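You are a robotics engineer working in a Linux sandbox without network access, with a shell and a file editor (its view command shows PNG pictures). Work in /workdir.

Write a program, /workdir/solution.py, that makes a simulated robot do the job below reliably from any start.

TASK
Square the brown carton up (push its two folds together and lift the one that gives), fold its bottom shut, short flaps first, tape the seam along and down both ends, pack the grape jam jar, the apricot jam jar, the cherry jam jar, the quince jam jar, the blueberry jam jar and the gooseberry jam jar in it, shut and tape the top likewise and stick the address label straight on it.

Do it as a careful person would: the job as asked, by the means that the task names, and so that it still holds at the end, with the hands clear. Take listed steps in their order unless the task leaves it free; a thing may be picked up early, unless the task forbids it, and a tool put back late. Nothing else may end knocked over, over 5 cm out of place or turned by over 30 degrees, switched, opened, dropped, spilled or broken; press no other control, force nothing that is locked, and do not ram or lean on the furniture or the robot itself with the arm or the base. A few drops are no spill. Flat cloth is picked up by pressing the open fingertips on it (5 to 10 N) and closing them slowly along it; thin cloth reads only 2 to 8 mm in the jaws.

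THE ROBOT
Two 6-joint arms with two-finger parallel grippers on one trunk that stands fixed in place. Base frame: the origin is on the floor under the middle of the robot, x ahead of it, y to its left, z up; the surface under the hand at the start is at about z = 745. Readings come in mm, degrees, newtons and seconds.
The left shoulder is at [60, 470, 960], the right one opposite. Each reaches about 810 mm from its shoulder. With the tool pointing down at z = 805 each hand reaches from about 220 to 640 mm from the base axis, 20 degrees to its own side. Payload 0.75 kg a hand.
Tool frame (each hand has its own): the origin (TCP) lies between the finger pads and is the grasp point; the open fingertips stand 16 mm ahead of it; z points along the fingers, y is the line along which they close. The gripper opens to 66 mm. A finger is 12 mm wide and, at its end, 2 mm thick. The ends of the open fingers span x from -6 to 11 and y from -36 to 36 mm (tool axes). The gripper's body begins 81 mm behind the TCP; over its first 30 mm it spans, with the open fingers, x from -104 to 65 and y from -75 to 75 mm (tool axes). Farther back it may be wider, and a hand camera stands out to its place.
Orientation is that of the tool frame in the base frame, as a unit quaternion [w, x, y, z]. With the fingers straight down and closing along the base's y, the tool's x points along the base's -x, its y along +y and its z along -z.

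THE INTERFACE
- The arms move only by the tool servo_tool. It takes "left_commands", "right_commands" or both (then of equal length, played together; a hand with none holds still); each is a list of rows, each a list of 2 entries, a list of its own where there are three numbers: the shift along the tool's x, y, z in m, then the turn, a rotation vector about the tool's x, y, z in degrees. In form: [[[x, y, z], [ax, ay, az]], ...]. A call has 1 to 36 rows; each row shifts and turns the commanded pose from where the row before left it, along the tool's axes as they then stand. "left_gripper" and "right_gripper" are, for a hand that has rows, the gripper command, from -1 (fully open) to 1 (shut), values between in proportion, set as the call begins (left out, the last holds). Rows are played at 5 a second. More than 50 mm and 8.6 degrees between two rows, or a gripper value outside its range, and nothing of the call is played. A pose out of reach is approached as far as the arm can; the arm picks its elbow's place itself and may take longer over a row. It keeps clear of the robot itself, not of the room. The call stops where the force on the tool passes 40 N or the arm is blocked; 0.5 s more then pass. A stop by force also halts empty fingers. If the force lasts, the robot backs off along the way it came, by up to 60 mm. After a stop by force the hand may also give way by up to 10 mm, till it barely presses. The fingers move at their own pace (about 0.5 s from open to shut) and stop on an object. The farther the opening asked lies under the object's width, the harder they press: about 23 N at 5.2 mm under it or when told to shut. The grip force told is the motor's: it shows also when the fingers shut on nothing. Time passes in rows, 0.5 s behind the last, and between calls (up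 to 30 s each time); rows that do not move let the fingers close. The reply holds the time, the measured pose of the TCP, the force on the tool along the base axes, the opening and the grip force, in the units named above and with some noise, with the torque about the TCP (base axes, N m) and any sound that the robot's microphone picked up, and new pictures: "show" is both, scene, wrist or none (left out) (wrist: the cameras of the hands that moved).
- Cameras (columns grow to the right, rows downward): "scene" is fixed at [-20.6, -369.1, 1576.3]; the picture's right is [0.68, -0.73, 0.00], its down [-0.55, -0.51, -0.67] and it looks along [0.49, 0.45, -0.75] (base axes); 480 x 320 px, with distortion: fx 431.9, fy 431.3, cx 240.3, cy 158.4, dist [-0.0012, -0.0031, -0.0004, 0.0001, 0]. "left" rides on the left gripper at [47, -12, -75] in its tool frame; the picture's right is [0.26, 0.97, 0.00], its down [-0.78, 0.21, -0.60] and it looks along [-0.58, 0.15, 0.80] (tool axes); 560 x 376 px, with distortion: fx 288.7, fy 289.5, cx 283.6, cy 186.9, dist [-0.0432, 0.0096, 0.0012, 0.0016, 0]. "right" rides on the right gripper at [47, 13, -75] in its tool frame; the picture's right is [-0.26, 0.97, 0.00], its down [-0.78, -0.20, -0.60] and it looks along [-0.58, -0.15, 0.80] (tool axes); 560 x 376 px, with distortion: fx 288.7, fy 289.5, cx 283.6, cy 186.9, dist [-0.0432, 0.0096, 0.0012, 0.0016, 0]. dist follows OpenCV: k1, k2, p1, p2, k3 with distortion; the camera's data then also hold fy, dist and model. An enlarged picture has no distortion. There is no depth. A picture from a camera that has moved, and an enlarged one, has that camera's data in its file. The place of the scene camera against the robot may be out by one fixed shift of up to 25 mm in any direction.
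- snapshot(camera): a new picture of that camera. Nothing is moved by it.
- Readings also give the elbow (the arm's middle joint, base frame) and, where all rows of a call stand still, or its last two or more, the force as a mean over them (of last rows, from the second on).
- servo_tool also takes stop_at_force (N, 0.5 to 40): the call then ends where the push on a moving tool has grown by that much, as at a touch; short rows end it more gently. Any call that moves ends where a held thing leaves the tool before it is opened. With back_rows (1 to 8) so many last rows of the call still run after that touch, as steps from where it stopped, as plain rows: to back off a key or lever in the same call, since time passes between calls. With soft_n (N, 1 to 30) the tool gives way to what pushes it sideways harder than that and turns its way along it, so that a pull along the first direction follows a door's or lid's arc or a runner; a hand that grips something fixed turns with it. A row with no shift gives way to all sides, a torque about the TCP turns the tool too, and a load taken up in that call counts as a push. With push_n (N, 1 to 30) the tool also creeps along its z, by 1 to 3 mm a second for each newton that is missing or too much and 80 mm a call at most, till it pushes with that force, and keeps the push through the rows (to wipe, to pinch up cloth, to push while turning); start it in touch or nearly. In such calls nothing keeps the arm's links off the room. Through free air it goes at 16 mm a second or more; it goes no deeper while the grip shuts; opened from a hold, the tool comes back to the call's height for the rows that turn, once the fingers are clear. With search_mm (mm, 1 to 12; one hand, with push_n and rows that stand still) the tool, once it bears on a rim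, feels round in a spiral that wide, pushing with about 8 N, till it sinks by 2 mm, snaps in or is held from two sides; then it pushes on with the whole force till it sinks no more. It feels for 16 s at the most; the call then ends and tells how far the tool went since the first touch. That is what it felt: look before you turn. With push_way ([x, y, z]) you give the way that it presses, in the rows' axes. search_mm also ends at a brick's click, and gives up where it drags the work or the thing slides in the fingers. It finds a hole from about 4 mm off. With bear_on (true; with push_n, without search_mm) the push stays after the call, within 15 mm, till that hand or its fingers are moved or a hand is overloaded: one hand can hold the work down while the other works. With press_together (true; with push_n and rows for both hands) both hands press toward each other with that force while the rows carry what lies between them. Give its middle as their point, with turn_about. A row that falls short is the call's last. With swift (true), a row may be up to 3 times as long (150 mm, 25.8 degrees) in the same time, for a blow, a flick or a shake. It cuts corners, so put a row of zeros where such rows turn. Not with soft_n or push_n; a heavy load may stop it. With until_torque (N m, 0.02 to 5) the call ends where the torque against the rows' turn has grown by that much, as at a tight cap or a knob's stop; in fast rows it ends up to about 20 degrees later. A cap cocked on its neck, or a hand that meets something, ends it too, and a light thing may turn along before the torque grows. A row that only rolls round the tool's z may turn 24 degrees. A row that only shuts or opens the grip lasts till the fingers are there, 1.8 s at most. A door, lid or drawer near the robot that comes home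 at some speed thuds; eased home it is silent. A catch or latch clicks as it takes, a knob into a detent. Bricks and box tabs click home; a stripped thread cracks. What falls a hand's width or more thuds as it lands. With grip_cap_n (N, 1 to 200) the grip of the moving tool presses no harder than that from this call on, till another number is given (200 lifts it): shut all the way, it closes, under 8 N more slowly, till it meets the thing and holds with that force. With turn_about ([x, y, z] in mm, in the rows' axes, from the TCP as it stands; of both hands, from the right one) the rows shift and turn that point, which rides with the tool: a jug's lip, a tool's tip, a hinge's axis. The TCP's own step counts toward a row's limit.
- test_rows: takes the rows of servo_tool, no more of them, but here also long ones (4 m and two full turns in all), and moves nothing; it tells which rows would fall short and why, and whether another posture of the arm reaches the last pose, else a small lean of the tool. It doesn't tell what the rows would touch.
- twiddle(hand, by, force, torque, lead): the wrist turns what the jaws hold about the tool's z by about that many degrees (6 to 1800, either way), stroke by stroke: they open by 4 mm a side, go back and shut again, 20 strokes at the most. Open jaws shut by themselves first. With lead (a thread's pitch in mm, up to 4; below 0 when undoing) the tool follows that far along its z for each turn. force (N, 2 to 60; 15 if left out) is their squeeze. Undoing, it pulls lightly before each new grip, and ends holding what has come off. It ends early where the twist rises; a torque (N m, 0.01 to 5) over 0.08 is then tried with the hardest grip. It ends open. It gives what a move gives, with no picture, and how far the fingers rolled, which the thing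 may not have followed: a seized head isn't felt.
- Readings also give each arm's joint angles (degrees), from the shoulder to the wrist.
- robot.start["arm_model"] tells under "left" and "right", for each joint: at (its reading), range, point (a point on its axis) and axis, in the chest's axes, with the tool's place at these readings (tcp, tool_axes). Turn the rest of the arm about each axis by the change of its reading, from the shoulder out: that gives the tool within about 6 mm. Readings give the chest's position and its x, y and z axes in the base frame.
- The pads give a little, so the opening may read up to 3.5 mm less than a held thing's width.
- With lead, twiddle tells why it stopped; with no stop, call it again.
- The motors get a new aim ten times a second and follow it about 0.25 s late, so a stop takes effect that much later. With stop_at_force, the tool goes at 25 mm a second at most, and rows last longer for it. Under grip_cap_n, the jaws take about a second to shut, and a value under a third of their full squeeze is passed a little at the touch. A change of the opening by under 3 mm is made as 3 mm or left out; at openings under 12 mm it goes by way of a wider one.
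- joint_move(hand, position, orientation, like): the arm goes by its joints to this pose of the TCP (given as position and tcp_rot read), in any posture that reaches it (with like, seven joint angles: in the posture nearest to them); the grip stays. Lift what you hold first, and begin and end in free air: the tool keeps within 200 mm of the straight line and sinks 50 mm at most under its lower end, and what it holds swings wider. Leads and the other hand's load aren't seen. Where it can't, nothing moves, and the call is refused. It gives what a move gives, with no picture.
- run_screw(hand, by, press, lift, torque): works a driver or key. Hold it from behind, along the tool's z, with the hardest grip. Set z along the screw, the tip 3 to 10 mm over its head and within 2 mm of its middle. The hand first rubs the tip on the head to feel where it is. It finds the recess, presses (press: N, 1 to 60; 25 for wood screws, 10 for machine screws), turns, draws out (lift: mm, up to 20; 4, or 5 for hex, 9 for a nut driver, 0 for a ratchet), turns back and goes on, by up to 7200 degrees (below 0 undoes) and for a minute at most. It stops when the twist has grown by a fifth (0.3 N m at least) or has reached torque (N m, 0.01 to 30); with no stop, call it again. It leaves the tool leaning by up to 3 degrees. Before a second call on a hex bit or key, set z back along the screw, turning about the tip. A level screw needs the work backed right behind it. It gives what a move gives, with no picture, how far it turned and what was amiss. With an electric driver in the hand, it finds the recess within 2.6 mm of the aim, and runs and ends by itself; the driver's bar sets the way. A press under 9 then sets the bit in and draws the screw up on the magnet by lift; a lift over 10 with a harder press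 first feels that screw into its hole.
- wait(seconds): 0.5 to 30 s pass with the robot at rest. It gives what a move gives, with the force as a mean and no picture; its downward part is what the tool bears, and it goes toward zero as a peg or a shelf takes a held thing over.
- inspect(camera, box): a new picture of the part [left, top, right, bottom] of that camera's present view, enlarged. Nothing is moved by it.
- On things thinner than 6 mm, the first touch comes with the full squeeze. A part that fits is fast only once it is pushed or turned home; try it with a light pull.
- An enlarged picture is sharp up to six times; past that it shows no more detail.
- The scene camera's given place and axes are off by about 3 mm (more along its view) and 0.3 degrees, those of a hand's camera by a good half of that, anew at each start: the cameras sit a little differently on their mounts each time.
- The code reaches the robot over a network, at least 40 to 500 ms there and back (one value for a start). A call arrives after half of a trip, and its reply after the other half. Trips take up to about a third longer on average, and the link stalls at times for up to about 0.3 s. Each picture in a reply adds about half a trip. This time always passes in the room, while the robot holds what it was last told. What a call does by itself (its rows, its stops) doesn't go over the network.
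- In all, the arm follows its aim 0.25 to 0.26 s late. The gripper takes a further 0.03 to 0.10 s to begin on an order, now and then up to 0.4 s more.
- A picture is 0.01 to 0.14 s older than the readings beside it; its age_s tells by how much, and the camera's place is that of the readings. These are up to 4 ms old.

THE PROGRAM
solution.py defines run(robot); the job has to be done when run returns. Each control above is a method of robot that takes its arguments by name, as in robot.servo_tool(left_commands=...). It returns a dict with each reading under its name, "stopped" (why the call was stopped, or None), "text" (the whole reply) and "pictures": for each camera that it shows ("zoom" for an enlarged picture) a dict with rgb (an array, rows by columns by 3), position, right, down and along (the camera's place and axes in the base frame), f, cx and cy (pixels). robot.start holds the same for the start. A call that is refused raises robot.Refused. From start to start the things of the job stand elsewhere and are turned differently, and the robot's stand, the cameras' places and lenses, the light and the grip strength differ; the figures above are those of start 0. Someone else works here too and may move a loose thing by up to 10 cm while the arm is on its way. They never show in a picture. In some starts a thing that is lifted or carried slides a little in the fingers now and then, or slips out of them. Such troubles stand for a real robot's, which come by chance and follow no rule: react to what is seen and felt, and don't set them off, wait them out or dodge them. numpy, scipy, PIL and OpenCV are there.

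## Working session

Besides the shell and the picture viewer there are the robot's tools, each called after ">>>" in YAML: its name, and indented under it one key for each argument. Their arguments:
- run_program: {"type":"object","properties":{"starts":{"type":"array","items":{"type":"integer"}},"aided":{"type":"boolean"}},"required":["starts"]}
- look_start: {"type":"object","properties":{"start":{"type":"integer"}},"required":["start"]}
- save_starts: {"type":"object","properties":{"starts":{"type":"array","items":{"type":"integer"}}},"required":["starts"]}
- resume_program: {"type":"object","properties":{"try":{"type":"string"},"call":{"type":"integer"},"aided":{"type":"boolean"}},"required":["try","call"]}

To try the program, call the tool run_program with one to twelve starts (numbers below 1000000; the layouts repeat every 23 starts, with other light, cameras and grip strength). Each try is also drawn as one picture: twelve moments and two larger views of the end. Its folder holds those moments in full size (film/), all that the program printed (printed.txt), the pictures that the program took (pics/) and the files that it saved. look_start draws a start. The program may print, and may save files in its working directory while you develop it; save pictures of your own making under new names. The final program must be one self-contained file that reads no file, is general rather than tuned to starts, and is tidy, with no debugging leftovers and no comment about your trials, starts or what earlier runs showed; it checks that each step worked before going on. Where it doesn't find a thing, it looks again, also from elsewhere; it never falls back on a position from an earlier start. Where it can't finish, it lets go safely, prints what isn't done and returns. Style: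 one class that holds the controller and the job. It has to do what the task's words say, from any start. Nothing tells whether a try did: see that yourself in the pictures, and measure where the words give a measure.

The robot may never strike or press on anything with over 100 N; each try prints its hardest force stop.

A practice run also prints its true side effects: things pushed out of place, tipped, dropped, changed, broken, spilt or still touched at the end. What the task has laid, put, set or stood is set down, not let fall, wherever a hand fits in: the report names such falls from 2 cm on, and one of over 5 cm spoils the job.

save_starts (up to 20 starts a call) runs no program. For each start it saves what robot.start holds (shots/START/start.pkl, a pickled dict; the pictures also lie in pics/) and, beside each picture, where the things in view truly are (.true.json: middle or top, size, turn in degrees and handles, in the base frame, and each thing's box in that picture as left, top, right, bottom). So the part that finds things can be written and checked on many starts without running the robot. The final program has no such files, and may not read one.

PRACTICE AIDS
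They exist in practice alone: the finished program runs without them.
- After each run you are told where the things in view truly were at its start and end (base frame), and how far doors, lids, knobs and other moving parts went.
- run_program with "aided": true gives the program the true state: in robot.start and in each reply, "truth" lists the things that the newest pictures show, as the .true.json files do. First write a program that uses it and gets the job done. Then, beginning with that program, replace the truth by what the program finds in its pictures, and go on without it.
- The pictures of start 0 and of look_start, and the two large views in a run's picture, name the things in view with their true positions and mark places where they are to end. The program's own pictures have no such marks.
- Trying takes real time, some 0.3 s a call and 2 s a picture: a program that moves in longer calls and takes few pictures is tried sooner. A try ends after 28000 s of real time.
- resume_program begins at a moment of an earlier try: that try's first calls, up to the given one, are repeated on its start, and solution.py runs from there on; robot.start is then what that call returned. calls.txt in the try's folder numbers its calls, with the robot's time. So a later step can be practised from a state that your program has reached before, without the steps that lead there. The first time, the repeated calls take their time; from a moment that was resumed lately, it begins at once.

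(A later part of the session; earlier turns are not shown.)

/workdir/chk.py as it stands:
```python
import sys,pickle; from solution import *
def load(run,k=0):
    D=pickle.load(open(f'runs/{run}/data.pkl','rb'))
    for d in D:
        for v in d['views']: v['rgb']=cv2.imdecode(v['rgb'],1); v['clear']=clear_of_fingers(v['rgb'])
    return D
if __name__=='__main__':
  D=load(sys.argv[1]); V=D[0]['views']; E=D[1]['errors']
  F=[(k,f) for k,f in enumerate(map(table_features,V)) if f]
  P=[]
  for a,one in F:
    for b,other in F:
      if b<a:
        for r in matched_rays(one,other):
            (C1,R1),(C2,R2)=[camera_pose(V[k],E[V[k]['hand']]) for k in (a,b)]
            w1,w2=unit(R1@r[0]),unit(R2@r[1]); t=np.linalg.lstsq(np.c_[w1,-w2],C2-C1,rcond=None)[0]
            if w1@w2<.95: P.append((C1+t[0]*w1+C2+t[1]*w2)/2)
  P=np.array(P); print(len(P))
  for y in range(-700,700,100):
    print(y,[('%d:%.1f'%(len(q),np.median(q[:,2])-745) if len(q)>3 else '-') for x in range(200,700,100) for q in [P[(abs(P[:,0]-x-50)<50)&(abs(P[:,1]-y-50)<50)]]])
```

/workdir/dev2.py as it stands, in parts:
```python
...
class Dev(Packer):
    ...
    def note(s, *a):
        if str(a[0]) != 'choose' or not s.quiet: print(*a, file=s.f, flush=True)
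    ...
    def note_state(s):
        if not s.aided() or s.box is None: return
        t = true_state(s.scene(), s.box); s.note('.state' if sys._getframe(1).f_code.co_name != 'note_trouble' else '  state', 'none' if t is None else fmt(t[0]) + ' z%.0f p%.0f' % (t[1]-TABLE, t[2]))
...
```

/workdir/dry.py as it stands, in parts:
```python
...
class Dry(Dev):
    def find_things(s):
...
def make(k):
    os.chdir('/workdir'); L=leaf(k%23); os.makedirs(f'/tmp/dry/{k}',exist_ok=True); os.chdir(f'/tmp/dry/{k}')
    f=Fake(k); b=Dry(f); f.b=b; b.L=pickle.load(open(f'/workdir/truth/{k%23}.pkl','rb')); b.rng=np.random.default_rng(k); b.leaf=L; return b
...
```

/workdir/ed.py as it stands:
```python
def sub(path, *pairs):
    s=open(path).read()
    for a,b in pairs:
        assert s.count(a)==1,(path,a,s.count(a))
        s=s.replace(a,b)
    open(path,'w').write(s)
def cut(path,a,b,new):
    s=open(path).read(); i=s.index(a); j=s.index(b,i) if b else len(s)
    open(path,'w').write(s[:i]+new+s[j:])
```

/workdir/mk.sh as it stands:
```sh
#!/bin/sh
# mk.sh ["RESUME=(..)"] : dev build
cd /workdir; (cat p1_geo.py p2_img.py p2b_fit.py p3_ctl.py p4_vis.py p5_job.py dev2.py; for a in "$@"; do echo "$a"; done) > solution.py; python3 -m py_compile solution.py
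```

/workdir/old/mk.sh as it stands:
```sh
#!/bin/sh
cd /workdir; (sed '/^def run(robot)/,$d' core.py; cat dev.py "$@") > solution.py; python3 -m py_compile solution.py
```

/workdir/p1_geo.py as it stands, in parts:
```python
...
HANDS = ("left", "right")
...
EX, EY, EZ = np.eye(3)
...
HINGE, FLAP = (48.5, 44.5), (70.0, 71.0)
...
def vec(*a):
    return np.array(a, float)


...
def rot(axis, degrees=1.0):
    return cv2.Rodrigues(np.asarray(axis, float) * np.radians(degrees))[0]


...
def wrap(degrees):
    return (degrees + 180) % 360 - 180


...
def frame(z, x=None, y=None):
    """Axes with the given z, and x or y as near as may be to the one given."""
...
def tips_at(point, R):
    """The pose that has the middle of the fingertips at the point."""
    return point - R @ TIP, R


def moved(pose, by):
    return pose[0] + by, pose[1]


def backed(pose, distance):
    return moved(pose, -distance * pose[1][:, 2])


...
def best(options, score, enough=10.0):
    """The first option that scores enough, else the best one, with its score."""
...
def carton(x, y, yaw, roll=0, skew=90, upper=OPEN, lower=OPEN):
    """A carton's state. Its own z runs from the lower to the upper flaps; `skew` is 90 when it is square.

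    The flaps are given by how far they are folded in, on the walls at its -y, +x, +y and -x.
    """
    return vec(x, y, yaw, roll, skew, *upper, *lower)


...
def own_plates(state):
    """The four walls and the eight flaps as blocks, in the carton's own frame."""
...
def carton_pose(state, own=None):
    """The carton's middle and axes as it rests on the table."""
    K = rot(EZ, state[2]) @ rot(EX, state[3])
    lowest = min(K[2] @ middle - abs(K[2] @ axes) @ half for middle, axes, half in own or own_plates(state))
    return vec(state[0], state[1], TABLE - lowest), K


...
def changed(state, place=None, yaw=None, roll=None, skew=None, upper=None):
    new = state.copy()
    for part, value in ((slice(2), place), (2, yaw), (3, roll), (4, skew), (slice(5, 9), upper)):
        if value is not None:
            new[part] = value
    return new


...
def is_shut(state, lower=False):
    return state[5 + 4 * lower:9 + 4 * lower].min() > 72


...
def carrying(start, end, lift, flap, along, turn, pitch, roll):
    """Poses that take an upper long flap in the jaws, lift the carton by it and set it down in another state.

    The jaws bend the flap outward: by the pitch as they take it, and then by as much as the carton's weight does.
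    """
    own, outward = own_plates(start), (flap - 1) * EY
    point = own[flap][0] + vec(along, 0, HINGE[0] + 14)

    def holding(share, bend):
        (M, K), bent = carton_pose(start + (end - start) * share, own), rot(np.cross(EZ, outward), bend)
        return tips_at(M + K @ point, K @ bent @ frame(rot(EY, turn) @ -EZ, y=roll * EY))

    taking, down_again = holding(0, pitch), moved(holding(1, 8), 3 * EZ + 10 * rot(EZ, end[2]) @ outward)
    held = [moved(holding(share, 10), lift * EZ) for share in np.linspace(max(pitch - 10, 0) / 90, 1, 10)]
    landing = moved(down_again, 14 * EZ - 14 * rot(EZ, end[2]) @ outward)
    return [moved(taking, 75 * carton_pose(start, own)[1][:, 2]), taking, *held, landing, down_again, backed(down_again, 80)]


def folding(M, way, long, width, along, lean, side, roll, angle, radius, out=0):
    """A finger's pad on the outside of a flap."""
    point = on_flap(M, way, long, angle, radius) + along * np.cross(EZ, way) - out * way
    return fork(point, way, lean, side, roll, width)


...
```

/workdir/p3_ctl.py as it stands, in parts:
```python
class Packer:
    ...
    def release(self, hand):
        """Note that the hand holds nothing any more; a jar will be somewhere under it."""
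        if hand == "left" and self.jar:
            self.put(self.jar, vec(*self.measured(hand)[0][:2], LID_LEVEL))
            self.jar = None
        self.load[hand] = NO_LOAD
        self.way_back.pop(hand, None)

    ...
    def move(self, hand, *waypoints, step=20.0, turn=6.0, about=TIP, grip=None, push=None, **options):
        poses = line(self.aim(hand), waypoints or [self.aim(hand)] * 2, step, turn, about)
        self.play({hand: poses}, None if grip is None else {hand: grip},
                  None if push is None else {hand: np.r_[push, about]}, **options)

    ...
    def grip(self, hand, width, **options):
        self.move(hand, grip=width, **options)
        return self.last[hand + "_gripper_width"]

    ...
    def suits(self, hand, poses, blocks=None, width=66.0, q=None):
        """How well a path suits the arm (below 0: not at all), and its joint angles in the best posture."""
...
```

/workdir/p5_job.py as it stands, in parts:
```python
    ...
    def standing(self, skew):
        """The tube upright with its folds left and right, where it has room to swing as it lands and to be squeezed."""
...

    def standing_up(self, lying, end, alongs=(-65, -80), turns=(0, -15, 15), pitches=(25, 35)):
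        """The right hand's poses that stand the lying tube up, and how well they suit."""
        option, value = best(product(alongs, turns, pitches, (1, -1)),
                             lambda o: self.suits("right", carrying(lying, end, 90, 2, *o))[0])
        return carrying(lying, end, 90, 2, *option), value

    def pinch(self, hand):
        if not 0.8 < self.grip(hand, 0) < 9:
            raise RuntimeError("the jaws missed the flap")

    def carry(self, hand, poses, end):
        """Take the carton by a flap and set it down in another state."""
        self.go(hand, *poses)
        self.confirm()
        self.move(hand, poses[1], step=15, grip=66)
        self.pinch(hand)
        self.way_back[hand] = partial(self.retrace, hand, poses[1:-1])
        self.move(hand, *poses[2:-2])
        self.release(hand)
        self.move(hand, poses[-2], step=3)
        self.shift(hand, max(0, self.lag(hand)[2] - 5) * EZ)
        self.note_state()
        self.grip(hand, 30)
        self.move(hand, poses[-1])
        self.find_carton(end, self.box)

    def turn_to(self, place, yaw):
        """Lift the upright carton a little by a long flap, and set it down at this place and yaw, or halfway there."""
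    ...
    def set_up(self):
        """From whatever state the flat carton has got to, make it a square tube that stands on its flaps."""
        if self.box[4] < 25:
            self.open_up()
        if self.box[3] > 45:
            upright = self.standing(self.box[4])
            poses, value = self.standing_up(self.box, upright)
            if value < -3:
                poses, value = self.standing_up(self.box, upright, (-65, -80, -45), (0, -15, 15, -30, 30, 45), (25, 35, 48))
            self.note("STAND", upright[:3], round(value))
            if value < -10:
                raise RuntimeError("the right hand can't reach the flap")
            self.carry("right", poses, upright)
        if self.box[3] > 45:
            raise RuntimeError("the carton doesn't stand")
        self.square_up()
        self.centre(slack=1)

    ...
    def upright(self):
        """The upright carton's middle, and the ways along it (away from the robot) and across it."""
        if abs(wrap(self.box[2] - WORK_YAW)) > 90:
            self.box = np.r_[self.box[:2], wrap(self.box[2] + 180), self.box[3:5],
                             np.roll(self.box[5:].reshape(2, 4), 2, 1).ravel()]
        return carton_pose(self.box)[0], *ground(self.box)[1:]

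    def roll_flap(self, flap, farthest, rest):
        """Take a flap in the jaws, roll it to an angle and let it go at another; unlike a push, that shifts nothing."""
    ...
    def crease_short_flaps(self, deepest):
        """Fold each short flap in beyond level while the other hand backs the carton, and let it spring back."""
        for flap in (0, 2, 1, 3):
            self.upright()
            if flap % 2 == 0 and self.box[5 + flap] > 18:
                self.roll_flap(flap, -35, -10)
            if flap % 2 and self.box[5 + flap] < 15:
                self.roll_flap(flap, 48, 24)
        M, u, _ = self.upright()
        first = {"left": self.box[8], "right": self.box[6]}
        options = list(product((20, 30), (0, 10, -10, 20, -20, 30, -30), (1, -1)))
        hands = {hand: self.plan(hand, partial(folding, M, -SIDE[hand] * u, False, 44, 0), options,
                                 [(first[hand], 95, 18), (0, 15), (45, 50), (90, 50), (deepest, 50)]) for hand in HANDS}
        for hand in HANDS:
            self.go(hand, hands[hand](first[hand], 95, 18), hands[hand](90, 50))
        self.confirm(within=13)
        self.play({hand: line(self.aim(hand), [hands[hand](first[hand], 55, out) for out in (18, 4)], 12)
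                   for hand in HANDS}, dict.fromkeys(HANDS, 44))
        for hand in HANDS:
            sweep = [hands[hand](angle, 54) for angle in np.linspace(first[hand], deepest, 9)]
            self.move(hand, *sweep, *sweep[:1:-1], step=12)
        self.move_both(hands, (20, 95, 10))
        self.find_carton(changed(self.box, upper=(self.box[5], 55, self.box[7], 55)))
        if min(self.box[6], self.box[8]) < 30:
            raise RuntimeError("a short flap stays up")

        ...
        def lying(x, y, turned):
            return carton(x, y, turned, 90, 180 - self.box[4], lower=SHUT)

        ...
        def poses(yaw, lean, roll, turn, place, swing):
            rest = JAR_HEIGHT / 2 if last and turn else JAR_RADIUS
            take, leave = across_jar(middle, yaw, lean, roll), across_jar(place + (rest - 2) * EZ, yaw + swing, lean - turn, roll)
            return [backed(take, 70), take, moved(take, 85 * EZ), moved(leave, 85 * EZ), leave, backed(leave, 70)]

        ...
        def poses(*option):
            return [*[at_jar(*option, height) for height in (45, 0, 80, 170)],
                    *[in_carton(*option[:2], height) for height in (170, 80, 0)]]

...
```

```bash
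cd /workdir && n=$(grep -n "^== 10" runs/129_start241/log.txt | cut -d: -f1); tail -n +$n runs/129_start241/log.txt | grep -vE "^\.[0-9]" | cut -c1-130 | head -32; cat t57.py | cut -c1-200
```

```text
== 10 shutting and taping its top
MARK 10 call 523 t1128 cpu91 mb245
  BOX 332 14 y-36.9 r0 k87.8 [4 -23 -8 -22|90 88 91 88] 0.87/433
ROLL ('right', 0, 0, 1) 4
.conf 331 14 y-37.2 r0 k87.5 [6 -24 -9 -23|90 88 91 88] 0.83/327
  BOX 331 14 y-37.4 r0 k88.2 [3 -5 -8 -23|90 88 91 87] 0.87/405
ROLL ('left', 0, -20, 1) 1
.conf 331 14 y-37.2 r0 k88.6 [2 -6 -7 -21|90 88 91 87] 0.86/301
  BOX 346 -1 y-37.9 r0 k87.5 [4 -5 -7 -5|90 89 91 86] 0.85/924
.conf 348 -0 y-37.6 r0 k86.9 [4 -6 -5 -6|90 89 91 86] 0.77/209
  BOX 347 -11 y-37.4 r0 k87.4 [3 -4 -7 -5|90 89 92 87] 0.85/911
TROUBLE wrapped:2667/close_end:2134/shut_flaps:1895/crease_short_flaps:1847 a short flap stays up call 579
  BOX 347 -11 y-37.4 r0 k87.4 [4 -4 -7 -5|90 90 92 86] 0.84/919
  BOX 347 -12 y-37.6 r0 k88.1 [2 -4 -9 -6|90 90 92 87] 0.85/428
SHOVE [-12.2  21.8   0.    2.1] (1, 0) 3
.conf 351 -11 y-37.9 r0 k85.8 [1 -5 -8 -6|90 90 92 87] 0.77/106
  BOX 338 6 y-35.0 r0 k88.1 [3 -4 -9 -6|90 90 92 86] 0.87/405
ROLL ('right', 0, 0, 1) 4
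.conf 338 6 y-35.4 r0 k88.0 [7 -5 -9 -5|90 90 92 86] 0.86/283
  BOX 337 5 y-35.4 r0 k87.9 [2 -5 -9 -6|90 90 92 87] 0.86/403
ROLL ('right', -15, 0, -1) 4
.conf 337 5 y-35.9 r0 k87.9 [4 1 -9 -9|90 90 92 86] 0.81/322
  BOX 337 3 y-33.8 r0 k87.5 [3 -4 -7 -5|90 90 93 87] 0.84/894
.conf 339 4 y-33.1 r0 k85.9 [3 -6 -7 -7|90 90 93 87] 0.77/194
  BOX 336 -9 y-33.6 r0 k87.3 [4 -4 -7 -5|90 90 93 87] 0.84/901
TROUBLE wrapped:2667/close_end:2134/shut_flaps:1895/crease_short_flaps:1847 a short flap stays up call 670
  BOX 336 -9 y-33.7 r0 k87.2 [4 -4 -7 -5|90 90 93 87] 0.85/891
  BOX 336 -10 y-33.7 r0 k87.9 [0 -5 -8 -6|90 91 93 86] 0.85/402
SHOVE [-1.4 19.6  0.  -1.8] (1, 0) 0
.conf 340 -8 y-33.5 r0 k85.5 [3 -6 -8 -7|90 91 93 86] 0.76/109
  BOX 333 3 y-32.6 r0 k88.0 [4 -5 -8 -5|90 91 93 86] 0.85/394
ROLL ('right', 0, 0, 1) 3
from chk import *; from mont import mont
import sys
D=load(sys.argv[1]); lo,hi=int(sys.argv[2]),int(sys.argv[3])
ims=[]
for d in D:
    if lo<=d['n']<=hi:
        for v in d['views']:
            im=v['rgb'][::-1,::-1,::-1].copy(); cv2.putText(im,f"{d['kind']} {v['n']} {v['hand']}",(3,16),0,0.55,(255,255,0),2); ims.append(im)
mont(ims,int(sys.argv[4]) if len(sys.argv)>4 else 2,float(sys.argv[5]) if len(sys.argv)>5 else 0.8,'v/m.png')
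```

```bash
cd /workdir && grep -E "^\.(52[6-9]|5[3-7][0-9]) " runs/129_start241/log.txt | grep -vE "park|look" | cut -c1-150; python3 t57.py 129_start241 540 553 3 0.7
```

```text
.528 s roll_flap:1812 |r [450 -75 947] e[0.7 -2.5 5.7] F[-16 -13 -4] w66
.531 p roll_flap:1814 |r [429 -53 880] e[1.2 1.8 2.1] F[-7 -6 -2] w44
.532 p pinch:1658 |r [430 -53 879] e[2.5 1.6 2 ] F[-10 -8 0] w2
.533 p roll_flap:1816 |r [415 -42 881] e[23 -16.7 13.5] F[-2 -20 11] w35
.534 p roll_flap:1818 |r [414 -41 888] e[11.7 -6.7 10.5] F[0 -6 4] w13
.535 p roll_flap:1819 |r [409 -37 887] e[7.1 -2.9 10 ] F[-2 -5 2] w30
.536 p roll_flap:1820 |r [382 -14 946] e[0.3 3 -1 ] F[2 5 0] w30
.541 s roll_flap:1812 |l [238 121 945] e[2.7 -1.4 6.4] F[1 -1 4] w66
.544 p roll_flap:1814 |l [239 88 878] e[-0.5 0.6 0.7] F[-2 2 0] w44
.545 p pinch:1658 |l [239 88 879] e[-0.9 -0.2 1.2] F[0 0 2] w2
.546 p roll_flap:1816 |l [271 54 881] e[-3.9 -4.9 13.1] F[-12 14 11] w36
.547 p roll_flap:1818 |l [271 61 885] e[6 -6.9 7.7] F[6 -9 3] w12
.548 p roll_flap:1819 |l [268 65 884] e[3 -2.5 6.7] F[-2 4 3] w31
.549 p roll_flap:1820 |l [302 71 944] e[1 0.2 0.4] F[2 -2 -1] w31
.560 s crease_short_flaps:1837 |l [259 71 965] e[2.1 -1.3 7.4] F[2 -1 3] w66
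.561 s crease_short_flaps:1837 |r [439 -71 964] e[0.9 -2.4 5.8] F[-15 -14 -4] w66
.564 p crease_short_flaps:1839 |l [271 62 917] e[-0.5 1 -0.4] F[-3 7 -2] w44 |r [424 -58 917] e[-0.1 0.1 -1.2] F[4 4 0] w44
.565 p crease_short_flaps:1843 |l [294 43 913] e[-0.5 0.7 -0.9] F[-1 1 -1] w44
.566 p crease_short_flaps:1843 |r [421 -61 898] e[20 -21.3 -15.6] F[16 5 -6] w45
.567 p crease_short_flaps:1844 |l [295 41 953] e[-1.6 -0.6 0.4] F[2 -5 0] w44 |r [397 -38 952] e[-3.2 0.7 -0.6] F[-6 -8 -4] w44
```

View /workdir/v/m.png

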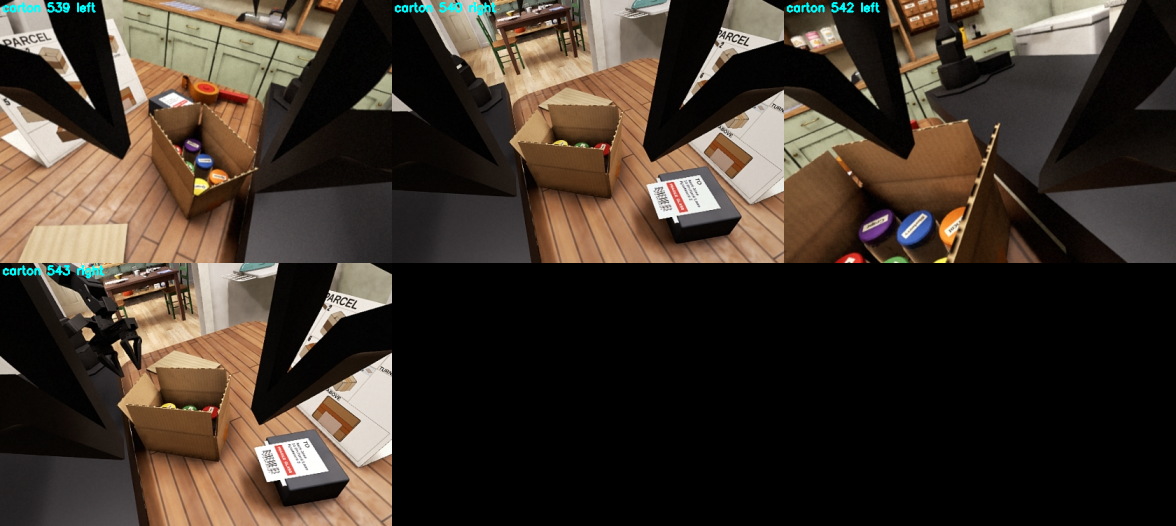

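```bash
cd /workdir && ls runs/129_start235/film | tr '\n' ' '; sed -n 107,114p runs/129_start235/calls.txt | cut -c1-120; python3 t57.py 129_start235 103 117 3 0.7; grep -h "^STAND" -A12 runs/129_*/log.txt | grep -E "^STAND|carry:16(68|70|71)|BOX" | cut -c1-100 | awk '/^STAND/{printf "\n%s ",$0;n=0;next}{n++; if(n<=4) {sub(/^\.[0-9]+ p carry:16/,""); sub(/\[[-0-9 ]*\|.*/,""); printf "%s ",$0}}' | cut -c1-260
```

```text
00_0s.png 01_19s.png 02_45s.png 03_64s.png 04_143s.png 05_170s.png 06_216s.png 07_259s.png 08_322s.png 09_387s.png 10_482s.png 11_557s.png 107 285.0 s servo_tool
108 287.4 s servo_tool
109 295.0 s servo_tool
110 298.0 s servo_tool
111 299.7 s servo_tool
112 301.9 s servo_tool
113 304.2 s servo_tool
114 306.2 s joint_move

STAND [360.   30.   74.1] 4 68 |r [314 31 959] e[-0.7 0.1 0 ] F[0 1 -2] w2 70 |r [303 34 948] e[1.8 -0.3 3 ] F[2 6 2] w2 71 |r [303 34 948] e[1.7 -0.3 3 ] F[3 5 1] w2 
STAND [345.   50.   74.4] 18 68 |r [295 34 958] e[-1.5 -2.6 -1.2] F[-1 -3 -2] w2 70 |r [285 39 949] e[2.2 -1.5 4.3] F[-2 -5 0] w2 71 |r [285 39 949] e[2.1 -1.5 4.3] F[-2 -5 0] w2 
STAND [365.  -55.   57.1] 6 68 |r [318 -52 961] e[1 1.4 2 ] F[5 7 3] w2 70 |r [304 -43 952] e[-0.5 3.2 7 ] F[2 3 4] w2 71 |r [304 -43 952] e[-0.8 2.7 5.1] F[1 6 3] w2 
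STAND [365.  -55.   59.1] -999   BOX 395 -31 y159.7 r90 k31.3  
STAND [365.  -55.   59.2] -999   BOX 395 -31 y159.8 r90 k31.5  
STAND [365.  -55.   59.1] -999   BOX 395 -31 y159.8 r90 k31.6  
STAND [365.  -55.   59.1] -999   BOX 395 -31 y159.8 r90 k31.6  
STAND [365. -55.  59.] -999   BOX 395 -31 y159.9 r90 k31.7  
STAND [365. -55.  59.] -999 
STAND [360.   40.   73.7] 24 68 |r [309 26 960] e[0 0.2 0.4] F[1 2 -1] w2 70 |r [296 31 948] e[0.3 1 3 ] F[1 2 1] w2 71 |r [296 31 948] e[0.4 1 3 ] F[1 2 1] w2 
STAND [360.  40.  74.] 25 68 |r [309 27 960] e[-1.2 1 0.5] F[0 2 -1] w3 70 |r [298 30 947] e[0.9 0.1 1.7] F[0 1 -1] w3 71 |r [298 30 947] e[1.2 0.1 1.7] F[4 8 2] w3 
STAND [345.   40.   83.2] 15 68 |r [297 19 960] e[0.7 1.7 1 ] F[3 8 2] w2 70 |r [285 19 951] e[3.6 0.4 5.7] F[1 4 2] w2 71 |r [285 19 951] e[3.3 0.1 4.8] F[4 10 5] w2   BOX 348 43 y81.3 r0 k51.3  
STAND [360.   40.   74.4] 22 68 |r [316 40 958] e[0.5 -0.6 -1.1] F[-1 -3 -3] w2 70 |r [304 44 948] e[2.6 -0.8 2.9] F[-2 -8 -2] w2 71 |r [304 43 948] e[2.4 -1.1 2.9] F[-3 -7 -1] w2 
STAND [360.  -10.   74.4] 45 68 |r [314 -10 959] e[-1.1 -0.8 0.2] F[-2 -4 -2] w2 70 |r [304 -5 950] e[1.9 0.1 5.3] F[-1 -3 0] w2 71 |r [303 -5 950] e[1.5 0.3 5 ] F[3 3 2] w2 
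STAND [345.  -40.   83.8] 11 68 |r [298 -46 960] e[-1 1.2 0.8] F[0 2 -1] w2 70 |r [288 -45 959] e[3.3 1.3 14 ] F[0 0 11] w2 71 |r [287 -47 961] e[1.4 -0.8 7 ] F[-3 -5 2] w2   BOX 356 -38 y84.6 r0 k44.4  
STAND [360.   55.   74.4] 5 68 |r [310 42 958] e[-1.5 0.1 -1.4] F[0 3 -1] w2 70 |r [299 45 952] e[1.8 0.4 6.9] F[4 8 5] w2 71 |r [299 45 952] e[1.7 0.3 5.4] F[3 6 3] w2   BOX 368 52 y64.4 r0 k45.1  
STAND [360.   40.   74.4] 23 68 |r [312 25 962] e[0.5 -1.5 3.1] F[-2 -5 -2] w2 70 |r [299 30 949] e[1.5 -0.1 3.8] F[-1 -2 0] w2 71 |r [299 30 949] e[1.5 -0.1 3.8] F[-1 -2 0] w2 
STAND [350.  -80.   75.9] 14 68 |r [307 -73 958] e[-3.4 1.9 -0.6] F[-1 -1 0] w2 70 |r [298 -68 956] e[1.7 3.2 11.4] F[1 2 8] w2 71 |r [296 -70 957] e[-1.2 1.5 5.6] F[-1 -3 3] w2   BOX 364 -73 y75.0 r0 k46.9  
```

View /workdir/v/m.png

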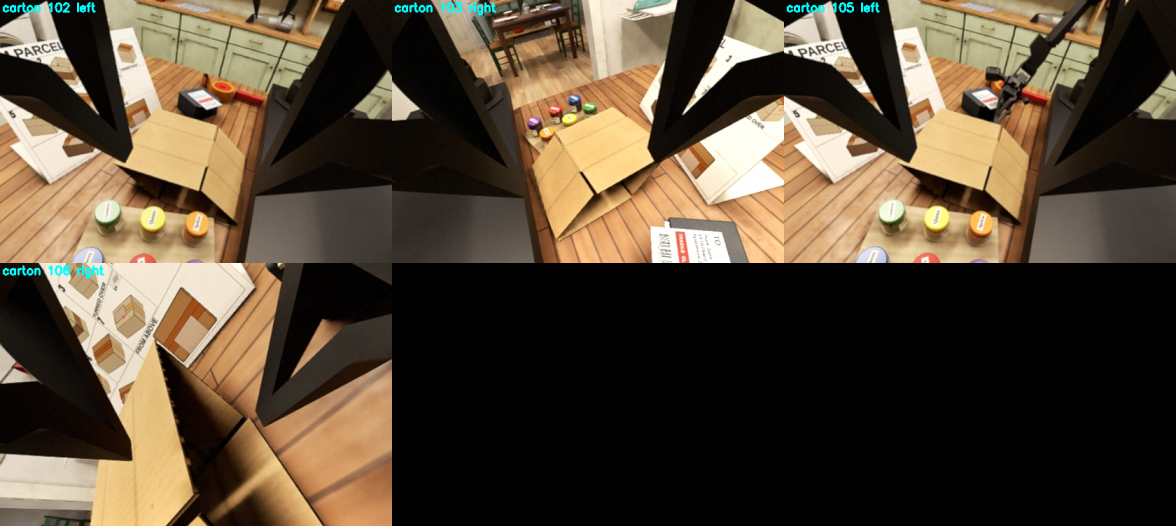

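```bash
cd /workdir && python3 - <<'E'
from ed import *
sub('p5_job.py',('''        self.move(hand, *poses[2:-2])
        self.release(hand)
        self.move(hand, poses[-2], step=3)
''','''        self.move(hand, *poses[2:-2])
        self.note_state()
        self.release(hand)
        self.move(hand, poses[-2], step=3)
'''),('''        self.grip(hand, 30)
        self.move(hand, poses[-1])
''','''        self.grip(hand, 30)
        self.note_state()
        self.move(hand, poses[-1])
        self.note_state()
'''),
('''                self.roll_flap(flap, 48, 24)
''','''                self.roll_flap(flap, 48, 24)
                if self.box[5 + flap] < 8:
                    self.roll_flap(2 * np.argmax(self.box[5:9:2]), -24, -8)
                    self.roll_flap(flap, 48, 24)
'''))
E
./mk.sh "MAXTROUBLE=1" "RESUME=('129_start235',1)" "AT=(103,(352,-10,6.1,90,36.4))" "UNTIL=2"; sed -n 101,104p runs/129_start235/calls.txt
```

```text
101 272.2 s servo_tool
102 272.6 s snapshot
103 273.3 s snapshot
104 280.5 s joint_move
```

>>> resume_program:
  try: "129_start235"
  call: 103
  aided: true

```text
start 235: the program ran to its end; ended at 470 s after 94 calls; force stops 0; side effects: none; picture: runs/130_start235/film.png
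truly, at the start (base frame, mm): grape jam jar middle [246.0, 241.0, 783.0], turned -63.0 degrees; brown carton inside top [295.0, -126.0, 818.0], turned -3.0 degrees; apricot jam jar middle [274.0, 156.0, 783.0], turned -85.0 degrees; cherry jam jar middle [329.0, 269.0, 783.0], turned -51.0 degrees; quince jam jar middle [358.0, 184.0, 783.0], turned -76.0 degrees; blueberry jam jar middle [412.0, 297.0, 783.0], turned -71.0 degrees; gooseberry jam jar middle [441.0, 212.0, 783.0], turned -59.0 degrees; address label middle [411.0, -288.0, 820.0], turned -122.0 degrees; brown carton front top flap middle [303.0, 0.0, 747.0], turned to 0.0 degrees (shut 90.0, open 0.0); brown carton left top flap middle [272.0, -2.0, 753.0], turned to 0.0 degrees (shut 90.0, open 0.0); brown carton back top flap middle [442.0, -8.0, 756.0], turned to 0.0 degrees (shut 90.0, open 0.0); brown carton left wall middle [268.0, -82.0, 753.0], turned to 2.0 degrees (shut 90.0, open 0.0); brown carton back wall middle [437.0, -92.0, 756.0], turned to 178.0 degrees (shut 90.0, open 0.0); brown carton right top flap middle [472.0, -14.0, 749.0], turned to -0.0 degrees (shut 90.0, open 0.0); brown carton left bottom flap middle [263.0, -162.0, 753.0], turned to 0.0 degrees (shut 90.0, open 0.0); brown carton front bottom flap middle [293.0, -167.0, 747.0], turned to 0.0 degrees (shut 90.0, open 0.0)
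truly, at the end (base frame, mm): brown carton middle [302.0, -64.0, 864.0], turned -38.0 degrees; grape jam jar middle [245.0, 244.0, 783.0], turned -64.0 degrees; brown carton inside top [346.0, -7.0, 906.0], turned -38.0 degrees; apricot jam jar middle [274.0, 158.0, 783.0], turned -86.0 degrees; cherry jam jar middle [329.0, 271.0, 783.0], turned -52.0 degrees; quince jam jar middle [357.0, 187.0, 783.0], turned -77.0 degrees; blueberry jam jar middle [413.0, 299.0, 783.0], turned -72.0 degrees; gooseberry jam jar middle [441.0, 213.0, 783.0], turned -60.0 degrees; address label middle [411.0, -288.0, 820.0], turned -122.0 degrees; brown carton front bottom flap middle [302.0, -64.0, 948.0], turned to -0.0 degrees (shut 90.0, open 0.0); brown carton left bottom flap middle [266.0, 55.0, 944.0], turned to 1.0 degrees (shut 90.0, open 0.0); brown carton back bottom flap middle [393.0, 53.0, 948.0], turned to -6.3 degrees (shut 90.0, open 0.0); brown carton right bottom flap middle [426.0, -70.0, 944.0], turned to -0.0 degrees (shut 90.0, open 0.0); brown carton left wall middle [266.0, 56.0, 864.0], turned to 90.0 degrees (shut 90.0, open 0.0); brown carton right wall middle [426.0, -69.0, 864.0], turned to 90.0 degrees (shut 90.0, open 0.0); brown carton back wall middle [390.0, 50.0, 864.0], turned to 90.0 degrees (shut 90.0, open 0.0)
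truly, parts that move: brown carton front top flap turns from 90 (shut) to 0 (open) degrees: 0 at the start, 0 to 1 on the way, 0.9 at the end; brown carton left top flap turns from 90 (shut) to 0 (open) degrees: 0 at the start, -1.4 to 1.2 on the way, -1.3 at the end; brown carton back top flap turns from 90 (shut) to 0 (open) degrees: 0 at the start, -0.7 to 3.2 on the way, -0.5 at the end; brown carton left wall turns from 90 (shut) to 0 (open) degrees: 2 at the start, 2 to 135 on the way, 90 at the end; brown carton back wall turns from 90 (shut) to 0 (open) degrees: 178 at the start, 45 to 178 on the way, 90 at the end; brown carton right top flap turns from 90 (shut) to 0 (open) degrees: -0 at the start, -0.3 to 1.2 on the way, 1.2 at the end; brown carton left bottom flap turns from 90 (shut) to 0 (open) degrees: 0 at the start, -0.6 to 1 on the way, 1 at the end; brown carton front bottom flap turns from 90 (shut) to 0 (open) degrees: 0 at the start, 0 to 3.8 on the way, -0 at the end
EXC shutting and taping its bottom KeyError('until')
```

```bash
cd /workdir && grep -vE "park|look" runs/130_start235/log.txt | cut -c1-130 | sed -n 3,24p; grep -h -A9 "^STAND" runs/12[0-5]_*/log.txt | grep -E "^.state" | sed -E 's/\[.*\]//' | awk '{print $5,$6,$7,$8}' | tr '\n' ';' | cut -c1-1200
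```

```text
MARK 1 call 106 t273 cpu3 mb123
STAND [365.  -55.   57.2] 6
.107 s carry:1663 |r [347 -162 849] e[3.9 1.5 6.5] F[2 0 3] w66
.conf 353 -10 y5.9 r90 k36.8 [1 5 -6 -4|-1 -0 1 0] 0.71/241
.111 p carry:1665 |r [335 -89 843] e[-0.3 -0.7 -0.1] F[-2 -2 -1] w66
.112 p pinch:1658 |r [337 -89 844] e[1.5 -0.4 1.3] F[1 -1 0] w2
.113 p carry:1668 |r [320 -54 966] e[3.3 -0.6 6.5] F[0 1 6] w2
.state 381 -50 y58.2 r8 k46.7 [-0 -0 -16 0|-1 -0 1 0] z129 p2
.115 p carry:1671 |r [315 -49 962] e[10.4 -3.5 17.1] F[2 1 16] w2
.116 p carry:1672 |r [311 -49 965] e[5.8 -2.9 8.3] F[1 1 6] w2
.state 372 -45 y59.0 r7 k46.9 [-0 -0 -17 -0|-1 -0 1 0] z129 p2
.118 p carry:1674 |r [306 -46 963] e[1.3 -0.2 6 ] F[-1 -3 2] w30
.state 353 -45 y71.8 r-0 k45.1 [-0 -0 -5 1|-1 -0 1 0] z119 p0
.120 p carry:1676 |r [285 -58 1021] e[0.5 -0.1 -0.6] F[-1 -2 -2] w30
.state 353 -45 y71.8 r-0 k45.1 [-0 -0 -5 1|-1 -0 1 0] z119 p0
  BOX 355 -47 y71.2 r0 k44.2 [-0 0 -6 1|1 2 -0 -0] 0.83/440 err 2 -2 -1 -0 -1 -0 0 -1 0
.127 s square_up:1713 |l [520 302 1032] e[-0.2 -3.4 8.7] F[1 -1 5] w66
.128 s square_up:1713 |l [361 171 895] e[2.1 -2.8 6.4] F[0 -1 2] w66
.129 s square_up:1713 |r [351 -267 963] e[0.1 1.1 4.7] F[1 0 4] w66
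.130 s square_up:1713 |r [353 -267 893] e[1.6 1 4.7] F[2 0 4] w66
.conf 354 -46 y72.0 r0 k44.1 [-1 1 -7 -0|1 2 -1 -0] 0.83/207
.134 p square_up:1715 |l [359 114 889] e[1 0.3 0.8] F[5 -1 -1] w60 |r [351 -208 889] e[-1.3 -0.1 0.5] F[-4 -2 0] w60
r174 k128.1 z126 p2;r172 k131.9 z129 p4;r178 k123.2 z121 p-0;r173 k127.7 z125 p0;r172 k126.2 z129 p3;r174 k128.0 z127 p3;r173 k128.1 z125 p-0;r174 k128.5 z124 p0;r172 k133.4 z127 p3;r172 k126.1 z128 p2;r173 k128.2 z127 p3;r175 k127.9 z125 p2;r174 k127.6 z127 p3;r173 k126.8 z128 p3;r173 k128.2 z125 p-0;r177 k132.7 z122 p-0;r172 k127.5 z126 p0;r172 k124.9 z131 p3;r174 k127.4 z125 p1;r174 k127.0 z126 p1;r174 k128.1 z127 p1;r176 k132.8 z123 p0;r173 k126.4 z125 p0;
```

```bash
cd /workdir && for k in TURN righting; do echo $k; grep -h -A14 "^$k" runs/12[0-5]_*/log.txt | grep -A1 "carry:" | grep -E "^.state" | sed -E 's/\[.*\]//' | awk '{print $5,$7,$8}' | tr '\n' ';' | cut -c1-500; echo; done; grep -n "carrying(" p*.py | cut -c1-170
```

```text
TURN
r-6 z123 p0;r-6 z123 p0;r-7 z124 p0;r-7 z125 p0;r1 z121 p1;r0 z119 p0;r-5 z126 p0;r-5 z128 p1;r5 z127 p0;r-3 z123 p0;r-3 z124 p-1;r-7 z128 p0;r-7 z123 p0;r-4 z124 p0;r5 z126 p-0;r-7 z125 p-1;r-5 z128 p0;r5 z127 p0;r-4 z128 p0;r5 z126 p0;r-5 z125 p-0;r-5 z125 p0;r-2 z122 p0;r-3 z123 p0;r-3 z124 p-0;r-5 z125 p-0;r-5 z126 p0;r-5 z125 p-0;r5 z125 p-0;r0 z120 p0;r-5 z125 p0;r-5 z128 p0;r-5 z125 p0;r-5 z127 p-0;r5 z127 p0;r-4 z124 p0;r-4 z125 p0;r5 z126 p-0;r-5 z138 p-0;r-4 z125 p-0;r-5 z126 p-0;r-5 z

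righting
r-180 z51 p-1;r-180 z52 p-1;r-180 z52 p-1;r-180 z52 p-1;r-180 z53 p-2;r0 z52 p-1;r0 z52 p-1;r-180 z52 p-1;r1 z53 p-1;r0 z50 p-0;r-180 z52 p-1;r1 z54 p-2;r-180 z52 p-1;r-180 z52 p-1;r180 z50 p-0;r0 z50 p0;r-180 z52 p-1;

p1_geo.py:525:def carrying(start, end, lift, flap, along, turn, pitch, roll):
p5_job.py:186:                             lambda o: self.suits("right", carrying(lying, end, 90, 2, *o))[0])
p5_job.py:187:        return carrying(lying, end, 90, 2, *option), value
p5_job.py:219:        (hand, *option), value = best(options, lambda o: self.suits(o[0], carrying(start, *o[1:]))[0], 6)
p5_job.py:223:        self.carry(hand, carrying(start, *option), option[0])
p5_job.py:692:            poses = carrying(lying, end, 5, 2, 0, *option[1:])
p5_job.py:697:        return option and (option[0], carrying(lying, end, 5, 2, 0, *option[1:]), end), value
```

```bash
cd /workdir && python3 - <<'E'
from ed import *
cut('p5_job.py','    def standing_up(','    def pinch(','''    def standing_up(self, lying, upright, any_way=False):
        """A hand, its poses that stand the lying tube up and the state that they end in, and how well they suit."""
        def way(hand, about, *option):
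            end = changed(upright, yaw=lying[2] + wrap(upright[2] + about - lying[2]))
            return hand, carrying(lying, end, 90, 2, *option), end

        options = product(["right"], [0], (-65, -80), (0, -15, 15), (25, 35), (1, -1))
        if any_way:
            options = product(HANDS[::-1], (0, 180), (-65, -80, -45), (0, -15, 15, -30, 30, 45), (25, 35, 48), (1, -1))
        option, value = best(options, lambda option: self.suits(*way(*option)[:2])[0])
        return way(*option), value

''')
cut('p5_job.py','            poses, value = self.standing_up(self.box, upright)','''        if self.box[3] > 45:
            raise RuntimeError("the carton doesn't stand")''','''            way, value = self.standing_up(self.box, upright)
            if value < -3:
                way, value = self.standing_up(self.box, upright, any_way=True)
            self.note("STAND", way[0], way[2][:3], round(value))
            if value < -10:
                raise RuntimeError("no hand reaches the lying tube's flap")
            self.carry(*way)
''')
cut('p1_geo.py','''    The jaws bend the flap outward: by''','def folding(','''    The jaws bend the flap outward: by the pitch as they take it, and then by as much as the carton's weight does.
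    The carton hangs aslant, most of all the tall tube; so once its lower edge is down, the hand goes outward.
    """
    own, outward = own_plates(start), (flap - 1) * EY
    point, out = own[flap][0] + vec(along, 0, HINGE[0] + 14), rot(EZ, end[2]) @ outward
    sway = (0 if is_shut(end, lower=True) else 22) * out

    def holding(share, bend):
        (M, K), bent = carton_pose(start + (end - start) * share, own), rot(np.cross(EZ, outward), bend)
        return tips_at(M + K @ point, K @ bent @ frame(rot(EY, turn) @ -EZ, y=roll * EY))

    taking, down_again = holding(0, pitch), moved(holding(1, 8), 3 * EZ + 10 * out)
    held = [moved(holding(share, 10), lift * EZ - share * sway) for share in np.linspace(max(pitch - 10, 0) / 90, 1, 10)]
    landing = moved(down_again, 14 * EZ - 14 * out - sway)
    return [moved(taking, 75 * carton_pose(start, own)[1][:, 2]), taking, *held, landing, down_again, backed(down_again, 80)]


''')
E
./mk.sh; cat > t74.py <<'E'
import dry; from solution import *
for k in (5,0):
    b=dry.make(k); b.find_things()
    up=b.standing(32); print('layout',k)
    for yaw in (160,-160,120,60,90,-60,-90,-120):
        print(yaw,' | '.join(' '.join('%s%4d'%(r[0][0][0],max(-99,r[1])) for y in (-40,40) for r in [b.standing_up(carton(x,y,yaw,90,32),up,True)]) for x in (395,)),flush=True)
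E
time timeout 500 python3 t74.py; grep -vE "^\." runs/129_start237/log.txt | cut -c1-140 | awk '/TROUBLE/{f=1} f' | head -60
```

```text
layout 5
160 l   4 l -14
-160 l  -6 l -12
120 l   5 l   7
60 r -12 r  -2
90 r -99 r -99
-60 r   0 r  -1
-90 r -12 r -12
-120 r  -2 r -12
layout 0
160 l  13 l   0
-160 l  11 l   2
120 l  20 l  11
60 r  14 r  11
90 r -99 r -99
-60 r  11 r   9
-90 r -13 r -13
-120 l   3 l  10
TROUBLE take_gun:1993/move:1083/play:1079/check:1048 stopped in row 5 (right hand): the held thing left the tool; the commanded pose is now 
  seat [46.7 -8.5 35. ] 0.42 
SWERVE (-13, -2) 1
  seat [48.2 -3.9 37.3] 0.38 
SWERVE (-13, -2) 1
NO RIP
NO RIP
NO RIP
TROUBLE wrapped:2667/close_end:2136/tape_end:2142/run_tape:2064 the tape doesn't stick to the carton call 306
  seat [47.6 -3.  38.1] 0.34 
  seat [46.4 -4.3 37.7] 0.43 
  BOX 299 31 y-36.5 r0 k91.6 [90 90 90 90|1 4 3 0] 0.71/678
  BOX 299 31 y-37.2 r0 k92.0 [48 88 54 88|2 4 2 -0] 0.81/387
SHOVE [ 35.5 -20.8   0.    1.7] (1, -20) 30
  BOX 345 31 y-52.9 r0 k90.8 [48 86 48 87|2 3 2 -0] 0.82/503
SHOVE [-10.  -20.7   0.   17.4] (1, -20) 46
  BOX 347 -14 y-27.4 r0 k90.2 [51 86 46 87|2 4 2 1] 0.85/481
SHOVE [-11.6  23.8   0.   -8.1] (1, -20) 46
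TROUBLE shove:1756/clasp:1729/confirm:1462/check_place:1454 the carton isn't where it was call 369
  BOX 322 -32 y-13.5 r0 k90.1 [50 88 51 88|3 4 2 1] 0.83/974
  BOX 321 -32 y-13.4 r0 k90.8 [49 87 52 87|2 5 2 1] 0.83/460
SHOVE [ 13.6  41.8   0.  -22.1] (1, -20) 32
  BOX 335 33 y-58.8 r0 k91.1 [48 87 48 85|1 3 4 -1] 0.79/520
SHOVE [  0.4 -22.7   0.   23.3] (1, -20) 45
  BOX 341 44 y-55.1 r0 k91.2 [48 86 47 87|1 3 4 -1] 0.80/510
SHOVE [ -6.5 -33.7   0.   19.6] (1, -20) 46
  BOX 342 33 y-52.1 r0 k91.1 [48 85 45 87|1 3 2 -0] 0.82/497
  BOX 358 9 y-50.2 r0 k92.2 [90 90 90 90|1 3 2 -0] 0.86/196
MARK shut1 call 443 t954 cpu102 mb248
SWERVE (-13, 0) -999
TROUBLE wrapped:2667/close_end:2136/tape_end:2140/plan_taping:1972 the carton stands out of the tape gun's reach call 443
  BOX 355 11 y-51.5 r0 k89.8 [90 90 90 90|1 3 2 -0] 0.77/785
  BOX 355 11 y-51.8 r0 k90.9 [50 87 53 88|1 3 2 -0] 0.84/492
SHOVE [-20.4  -0.7   0.   16.3] (1, -20) 46
  BOX 347 -12 y-30.9 r0 k91.0 [48 87 50 87|2 3 2 0] 0.82/494
SHOVE [-11.8  21.9   0.   -4.6] (1, -20) 46
TROUBLE shove:1756/clasp:1729/confirm:1462/check_place:1454 the carton isn't where it was call 479
  BOX 325 -28 y-19.2 r0 k90.2 [50 87 52 87|2 5 2 1] 0.85/972
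  BOX 325 -28 y-18.9 r0 k90.8 [52 88 52 87|2 5 2 1] 0.83/465
SHOVE [ 10.2  37.8   0.  -16.6] (1, -20) 35
  BOX 352 -0 y-34.6 r0 k89.9 [48 88 47 88|0 5 3 -0] 0.82/497
SHOVE [-16.8  10.3   0.   -0.9] (1, -20) 46
  BOX 350 -12 y-31.8 r0 k90.9 [50 87 46 87|1 5 2 0] 0.82/491
SHOVE [-14.9  22.4   0.   -3.7] (1, -20) 46
TROUBLE shove:1756/clasp:1729/confirm:1462/check_place:1454 the carton isn't where it was call 529
  BOX 326 -29 y-19.1 r0 k89.9 [50 88 51 87|2 5 2 1] 0.85/971
  BOX 325 -29 y-18.4 r0 k90.9 [51 88 51 87|2 5 2 1] 0.83/469
SHOVE [  9.6  38.5   0.  -17.1] (1, -20) 35
  BOX 334 43 y-63.2 r0 k91.4 [48 86 47 85|1 3 3 -1] 0.80/517
SHOVE [  0.7 -33.5   0.   27.7] (1, -20) 35
  BOX 336 36 y-50.1 r0 k91.5 [48 86 45 87|1 3 2 -1] 0.83/483
SHOVE [ -0.8 -26.    0.   14.6] (1, -20) 46
TROUBLE shove:1756/clasp:1729/confirm:1462/check_place:1454 the carton isn't where it was call 581
  BOX 307 27 y-36.9 r0 k89.2 [49 88 51 87|2 3 1 -0] 0.83/845
  BOX 307 27 y-37.7 r0 k90.2 [47 89 52 88|1 4 1 0] 0.81/394
SHOVE [ 27.6 -16.9   0.    2.2] (1, -20) 34
  BOX 342 21 y-47.7 r0 k91.4 [48 87 47 88|2 3 2 -1] 0.84/479
SHOVE [ -6.5 -10.9   0.   12.2] (1, -20) 46
  BOX 347 20 y-49.3 r0 k90.7 [48 86 46 88|2 3 2 -1] 0.85/491
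SHOVE [-12.   -9.9   0.   13.8] (1, -20) 46
real	0m39.849s
user	0m39.786s
sys	0m0.067s
```

```bash
cd /workdir && n=$(grep -n "MARK shut1" runs/129_start237/log.txt | head -1 | cut -d: -f1); sed -n "$((n-8)),$((n-4))p" runs/129_start237/log.txt | cut -c1-120; grep -E "^\.(29[0-9]|30[0-6]) " runs/129_start237/log.txt | cut -c1-110; grep "TROUBLE" runs/129_start23[34]/log.txt | cut -c1-200; grep -B3 "TROUBLE" runs/129_start234/log.txt | head -3 | cut -c1-380;  grep -E "JAR|QUARTER" runs/129_*/log.txt | cut -c6-120
```

```text
.250 s shut_flaps:1930 |l [329 68 1032] e[-2 0.8 2.7] F[-3 4 0] w30
.251 p shut_flaps:1931 |l [329 68 1032] e[-1.9 0.7 2.8] F[0 -1 0] w66
.252 p shut_flaps:1932 |l [311 33 958] e[3.9 1.9 5.8] F[2 4 2] w66
.253 p shut_flaps:1933 |l [308 30 930] e[1.6 -0.2 -1 ] F[1 -3 14] w66
.254 p shut_flaps:1937 |r [272 -47 1015] e[0.6 -0.1 0 ] F[1 2 -1] w0
.290 p bear:1118 |r [413 -21 1066] e[-12.6 8.8 -1.4] F[1 -2 -7] w22
.291 p bear:1123 |r [402 -14 1066] e[-13.7 9.4 -1.5] F[2 1 -4] w22
.292 p run_tape:2057 |r [402 -14 1090] e[-14.4 9.8 -2.4] F[1 -3 -7] w22
.293 p run_tape:2061 |r [418 -36 1092] e[0 0.9 0.7] F[3 3 -3] w22
.294 p run_tape:2054 |r [417 -36 1067] e[-0.3 0.9 0.7] F[6 7 -2] w22
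.295 p run_tape:2055 |r [426 -31 1066] e[0.8 -1 -0.7] F[2 4 -3] w22
.296 p bear:1118 |r [405 -14 1066] e[-21.5 16.4 -1.4] F[3 3 -5] w22
.297 p bear:1123 |r [402 -13 1066] e[-13.8 10.6 -1.3] F[5 4 -4] w22
.298 p run_tape:2057 |r [401 -13 1090] e[-14.8 10.5 -2 ] F[4 2 -4] w22
.299 p run_tape:2061 |r [417 -35 1091] e[-1.1 2.6 -0.4] F[1 4 -5] w22
.300 p run_tape:2054 |r [416 -36 1067] e[-1.3 0.8 0.9] F[0 3 -5] w22
.301 p run_tape:2055 |r [425 -31 1067] e[-0.6 -1.3 -0.6] F[-2 -5 -7] w22
.302 p bear:1118 |r [403 -13 1066] e[-23.6 16.9 -0.9] F[-1 -3 -5] w22
.303 p bear:1123 |r [400 -12 1067] e[-15.8 11.1 -0.3] F[4 0 -4] w22
.304 p run_tape:2057 |r [400 -11 1090] e[-15.9 12.7 -2 ] F[8 5 -2] w22
.305 p run_tape:2061 |r [417 -35 1091] e[-0.4 1.7 -0.2] F[3 5 -3] w22
.306 p run_tape:2063 |r [418 -40 1152] e[0.2 0.1 1.2] F[-1 -1 -5] w22
runs/129_start233/log.txt:TROUBLE pack:2338/move:1083/play:1079/check:1048 stopped in row 5 (left hand): the held thing left the tool; the commanded pose is now the measured one call 432
runs/129_start234/log.txt:TROUBLE open_up:1629/move:1083/play:1079/check:1048 the right hand fell short call 81
.79 p open_up:1626 |l [512 34 768] e[-3 -2.5 -0.5] F[8 -2 -4] w66
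.80 p open_up:1627 |l [509 34 794] e[-3.3 -1.5 -3.8] F[7 -2 -4] w66
.81 p open_up:1629 |r [296 -86 760] e[0.7 -2.1 1.1] F[1 -3 12] w0 TEXT 1173.9] right hand out of reach, approached as far as the arm can: row 2 (row 2: the arm would meet the robot's body; short by 3.0 mm and 4.0 degrees) right joints allow a turn about the tool's z of: [230.0, 0.0] chest position: [-0.3, -0.3, 959.7] chest axes
129_start233/log.txt:  JAR quince 1 [315. 369. 779.] yaw 0 tilt 0 0.79
129_start233/log.txt:  JAR quince 2 [314. 369. 782.] yaw 0 tilt 0 0.80
129_start233/log.txt:  JAR quince 3 [314. 369. 783.] yaw 0 tilt 0 0.81
129_start241/log.txt:  JAR grape 1 [430. 288. 777.] yaw 0 tilt 0 0.71
129_start241/log.txt:  JAR grape 2 [427. 290. 780.] yaw 0 tilt 0 0.73
129_start241/log.txt:  JAR grape 3 [426. 290. 782.] yaw 0 tilt 0 0.75
129_start243/log.txt:  JAR grape 1 [448. 276. 777.] yaw 0 tilt 0 0.74
129_start243/log.txt:  JAR grape 2 [443. 279. 780.] yaw 0 tilt 0 0.73
129_start243/log.txt:  JAR grape 3 [442. 279. 782.] yaw 0 tilt 0 0.76
129_start249/log.txt:  JAR cherry 1 [571. 373. 778.] yaw 0 tilt 0 0.78
129_start249/log.txt:  JAR cherry 2 [568. 375. 781.] yaw 0 tilt 0 0.80
129_start249/log.txt:  JAR cherry 3 [567. 374. 782.] yaw 0 tilt 0 0.81
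```

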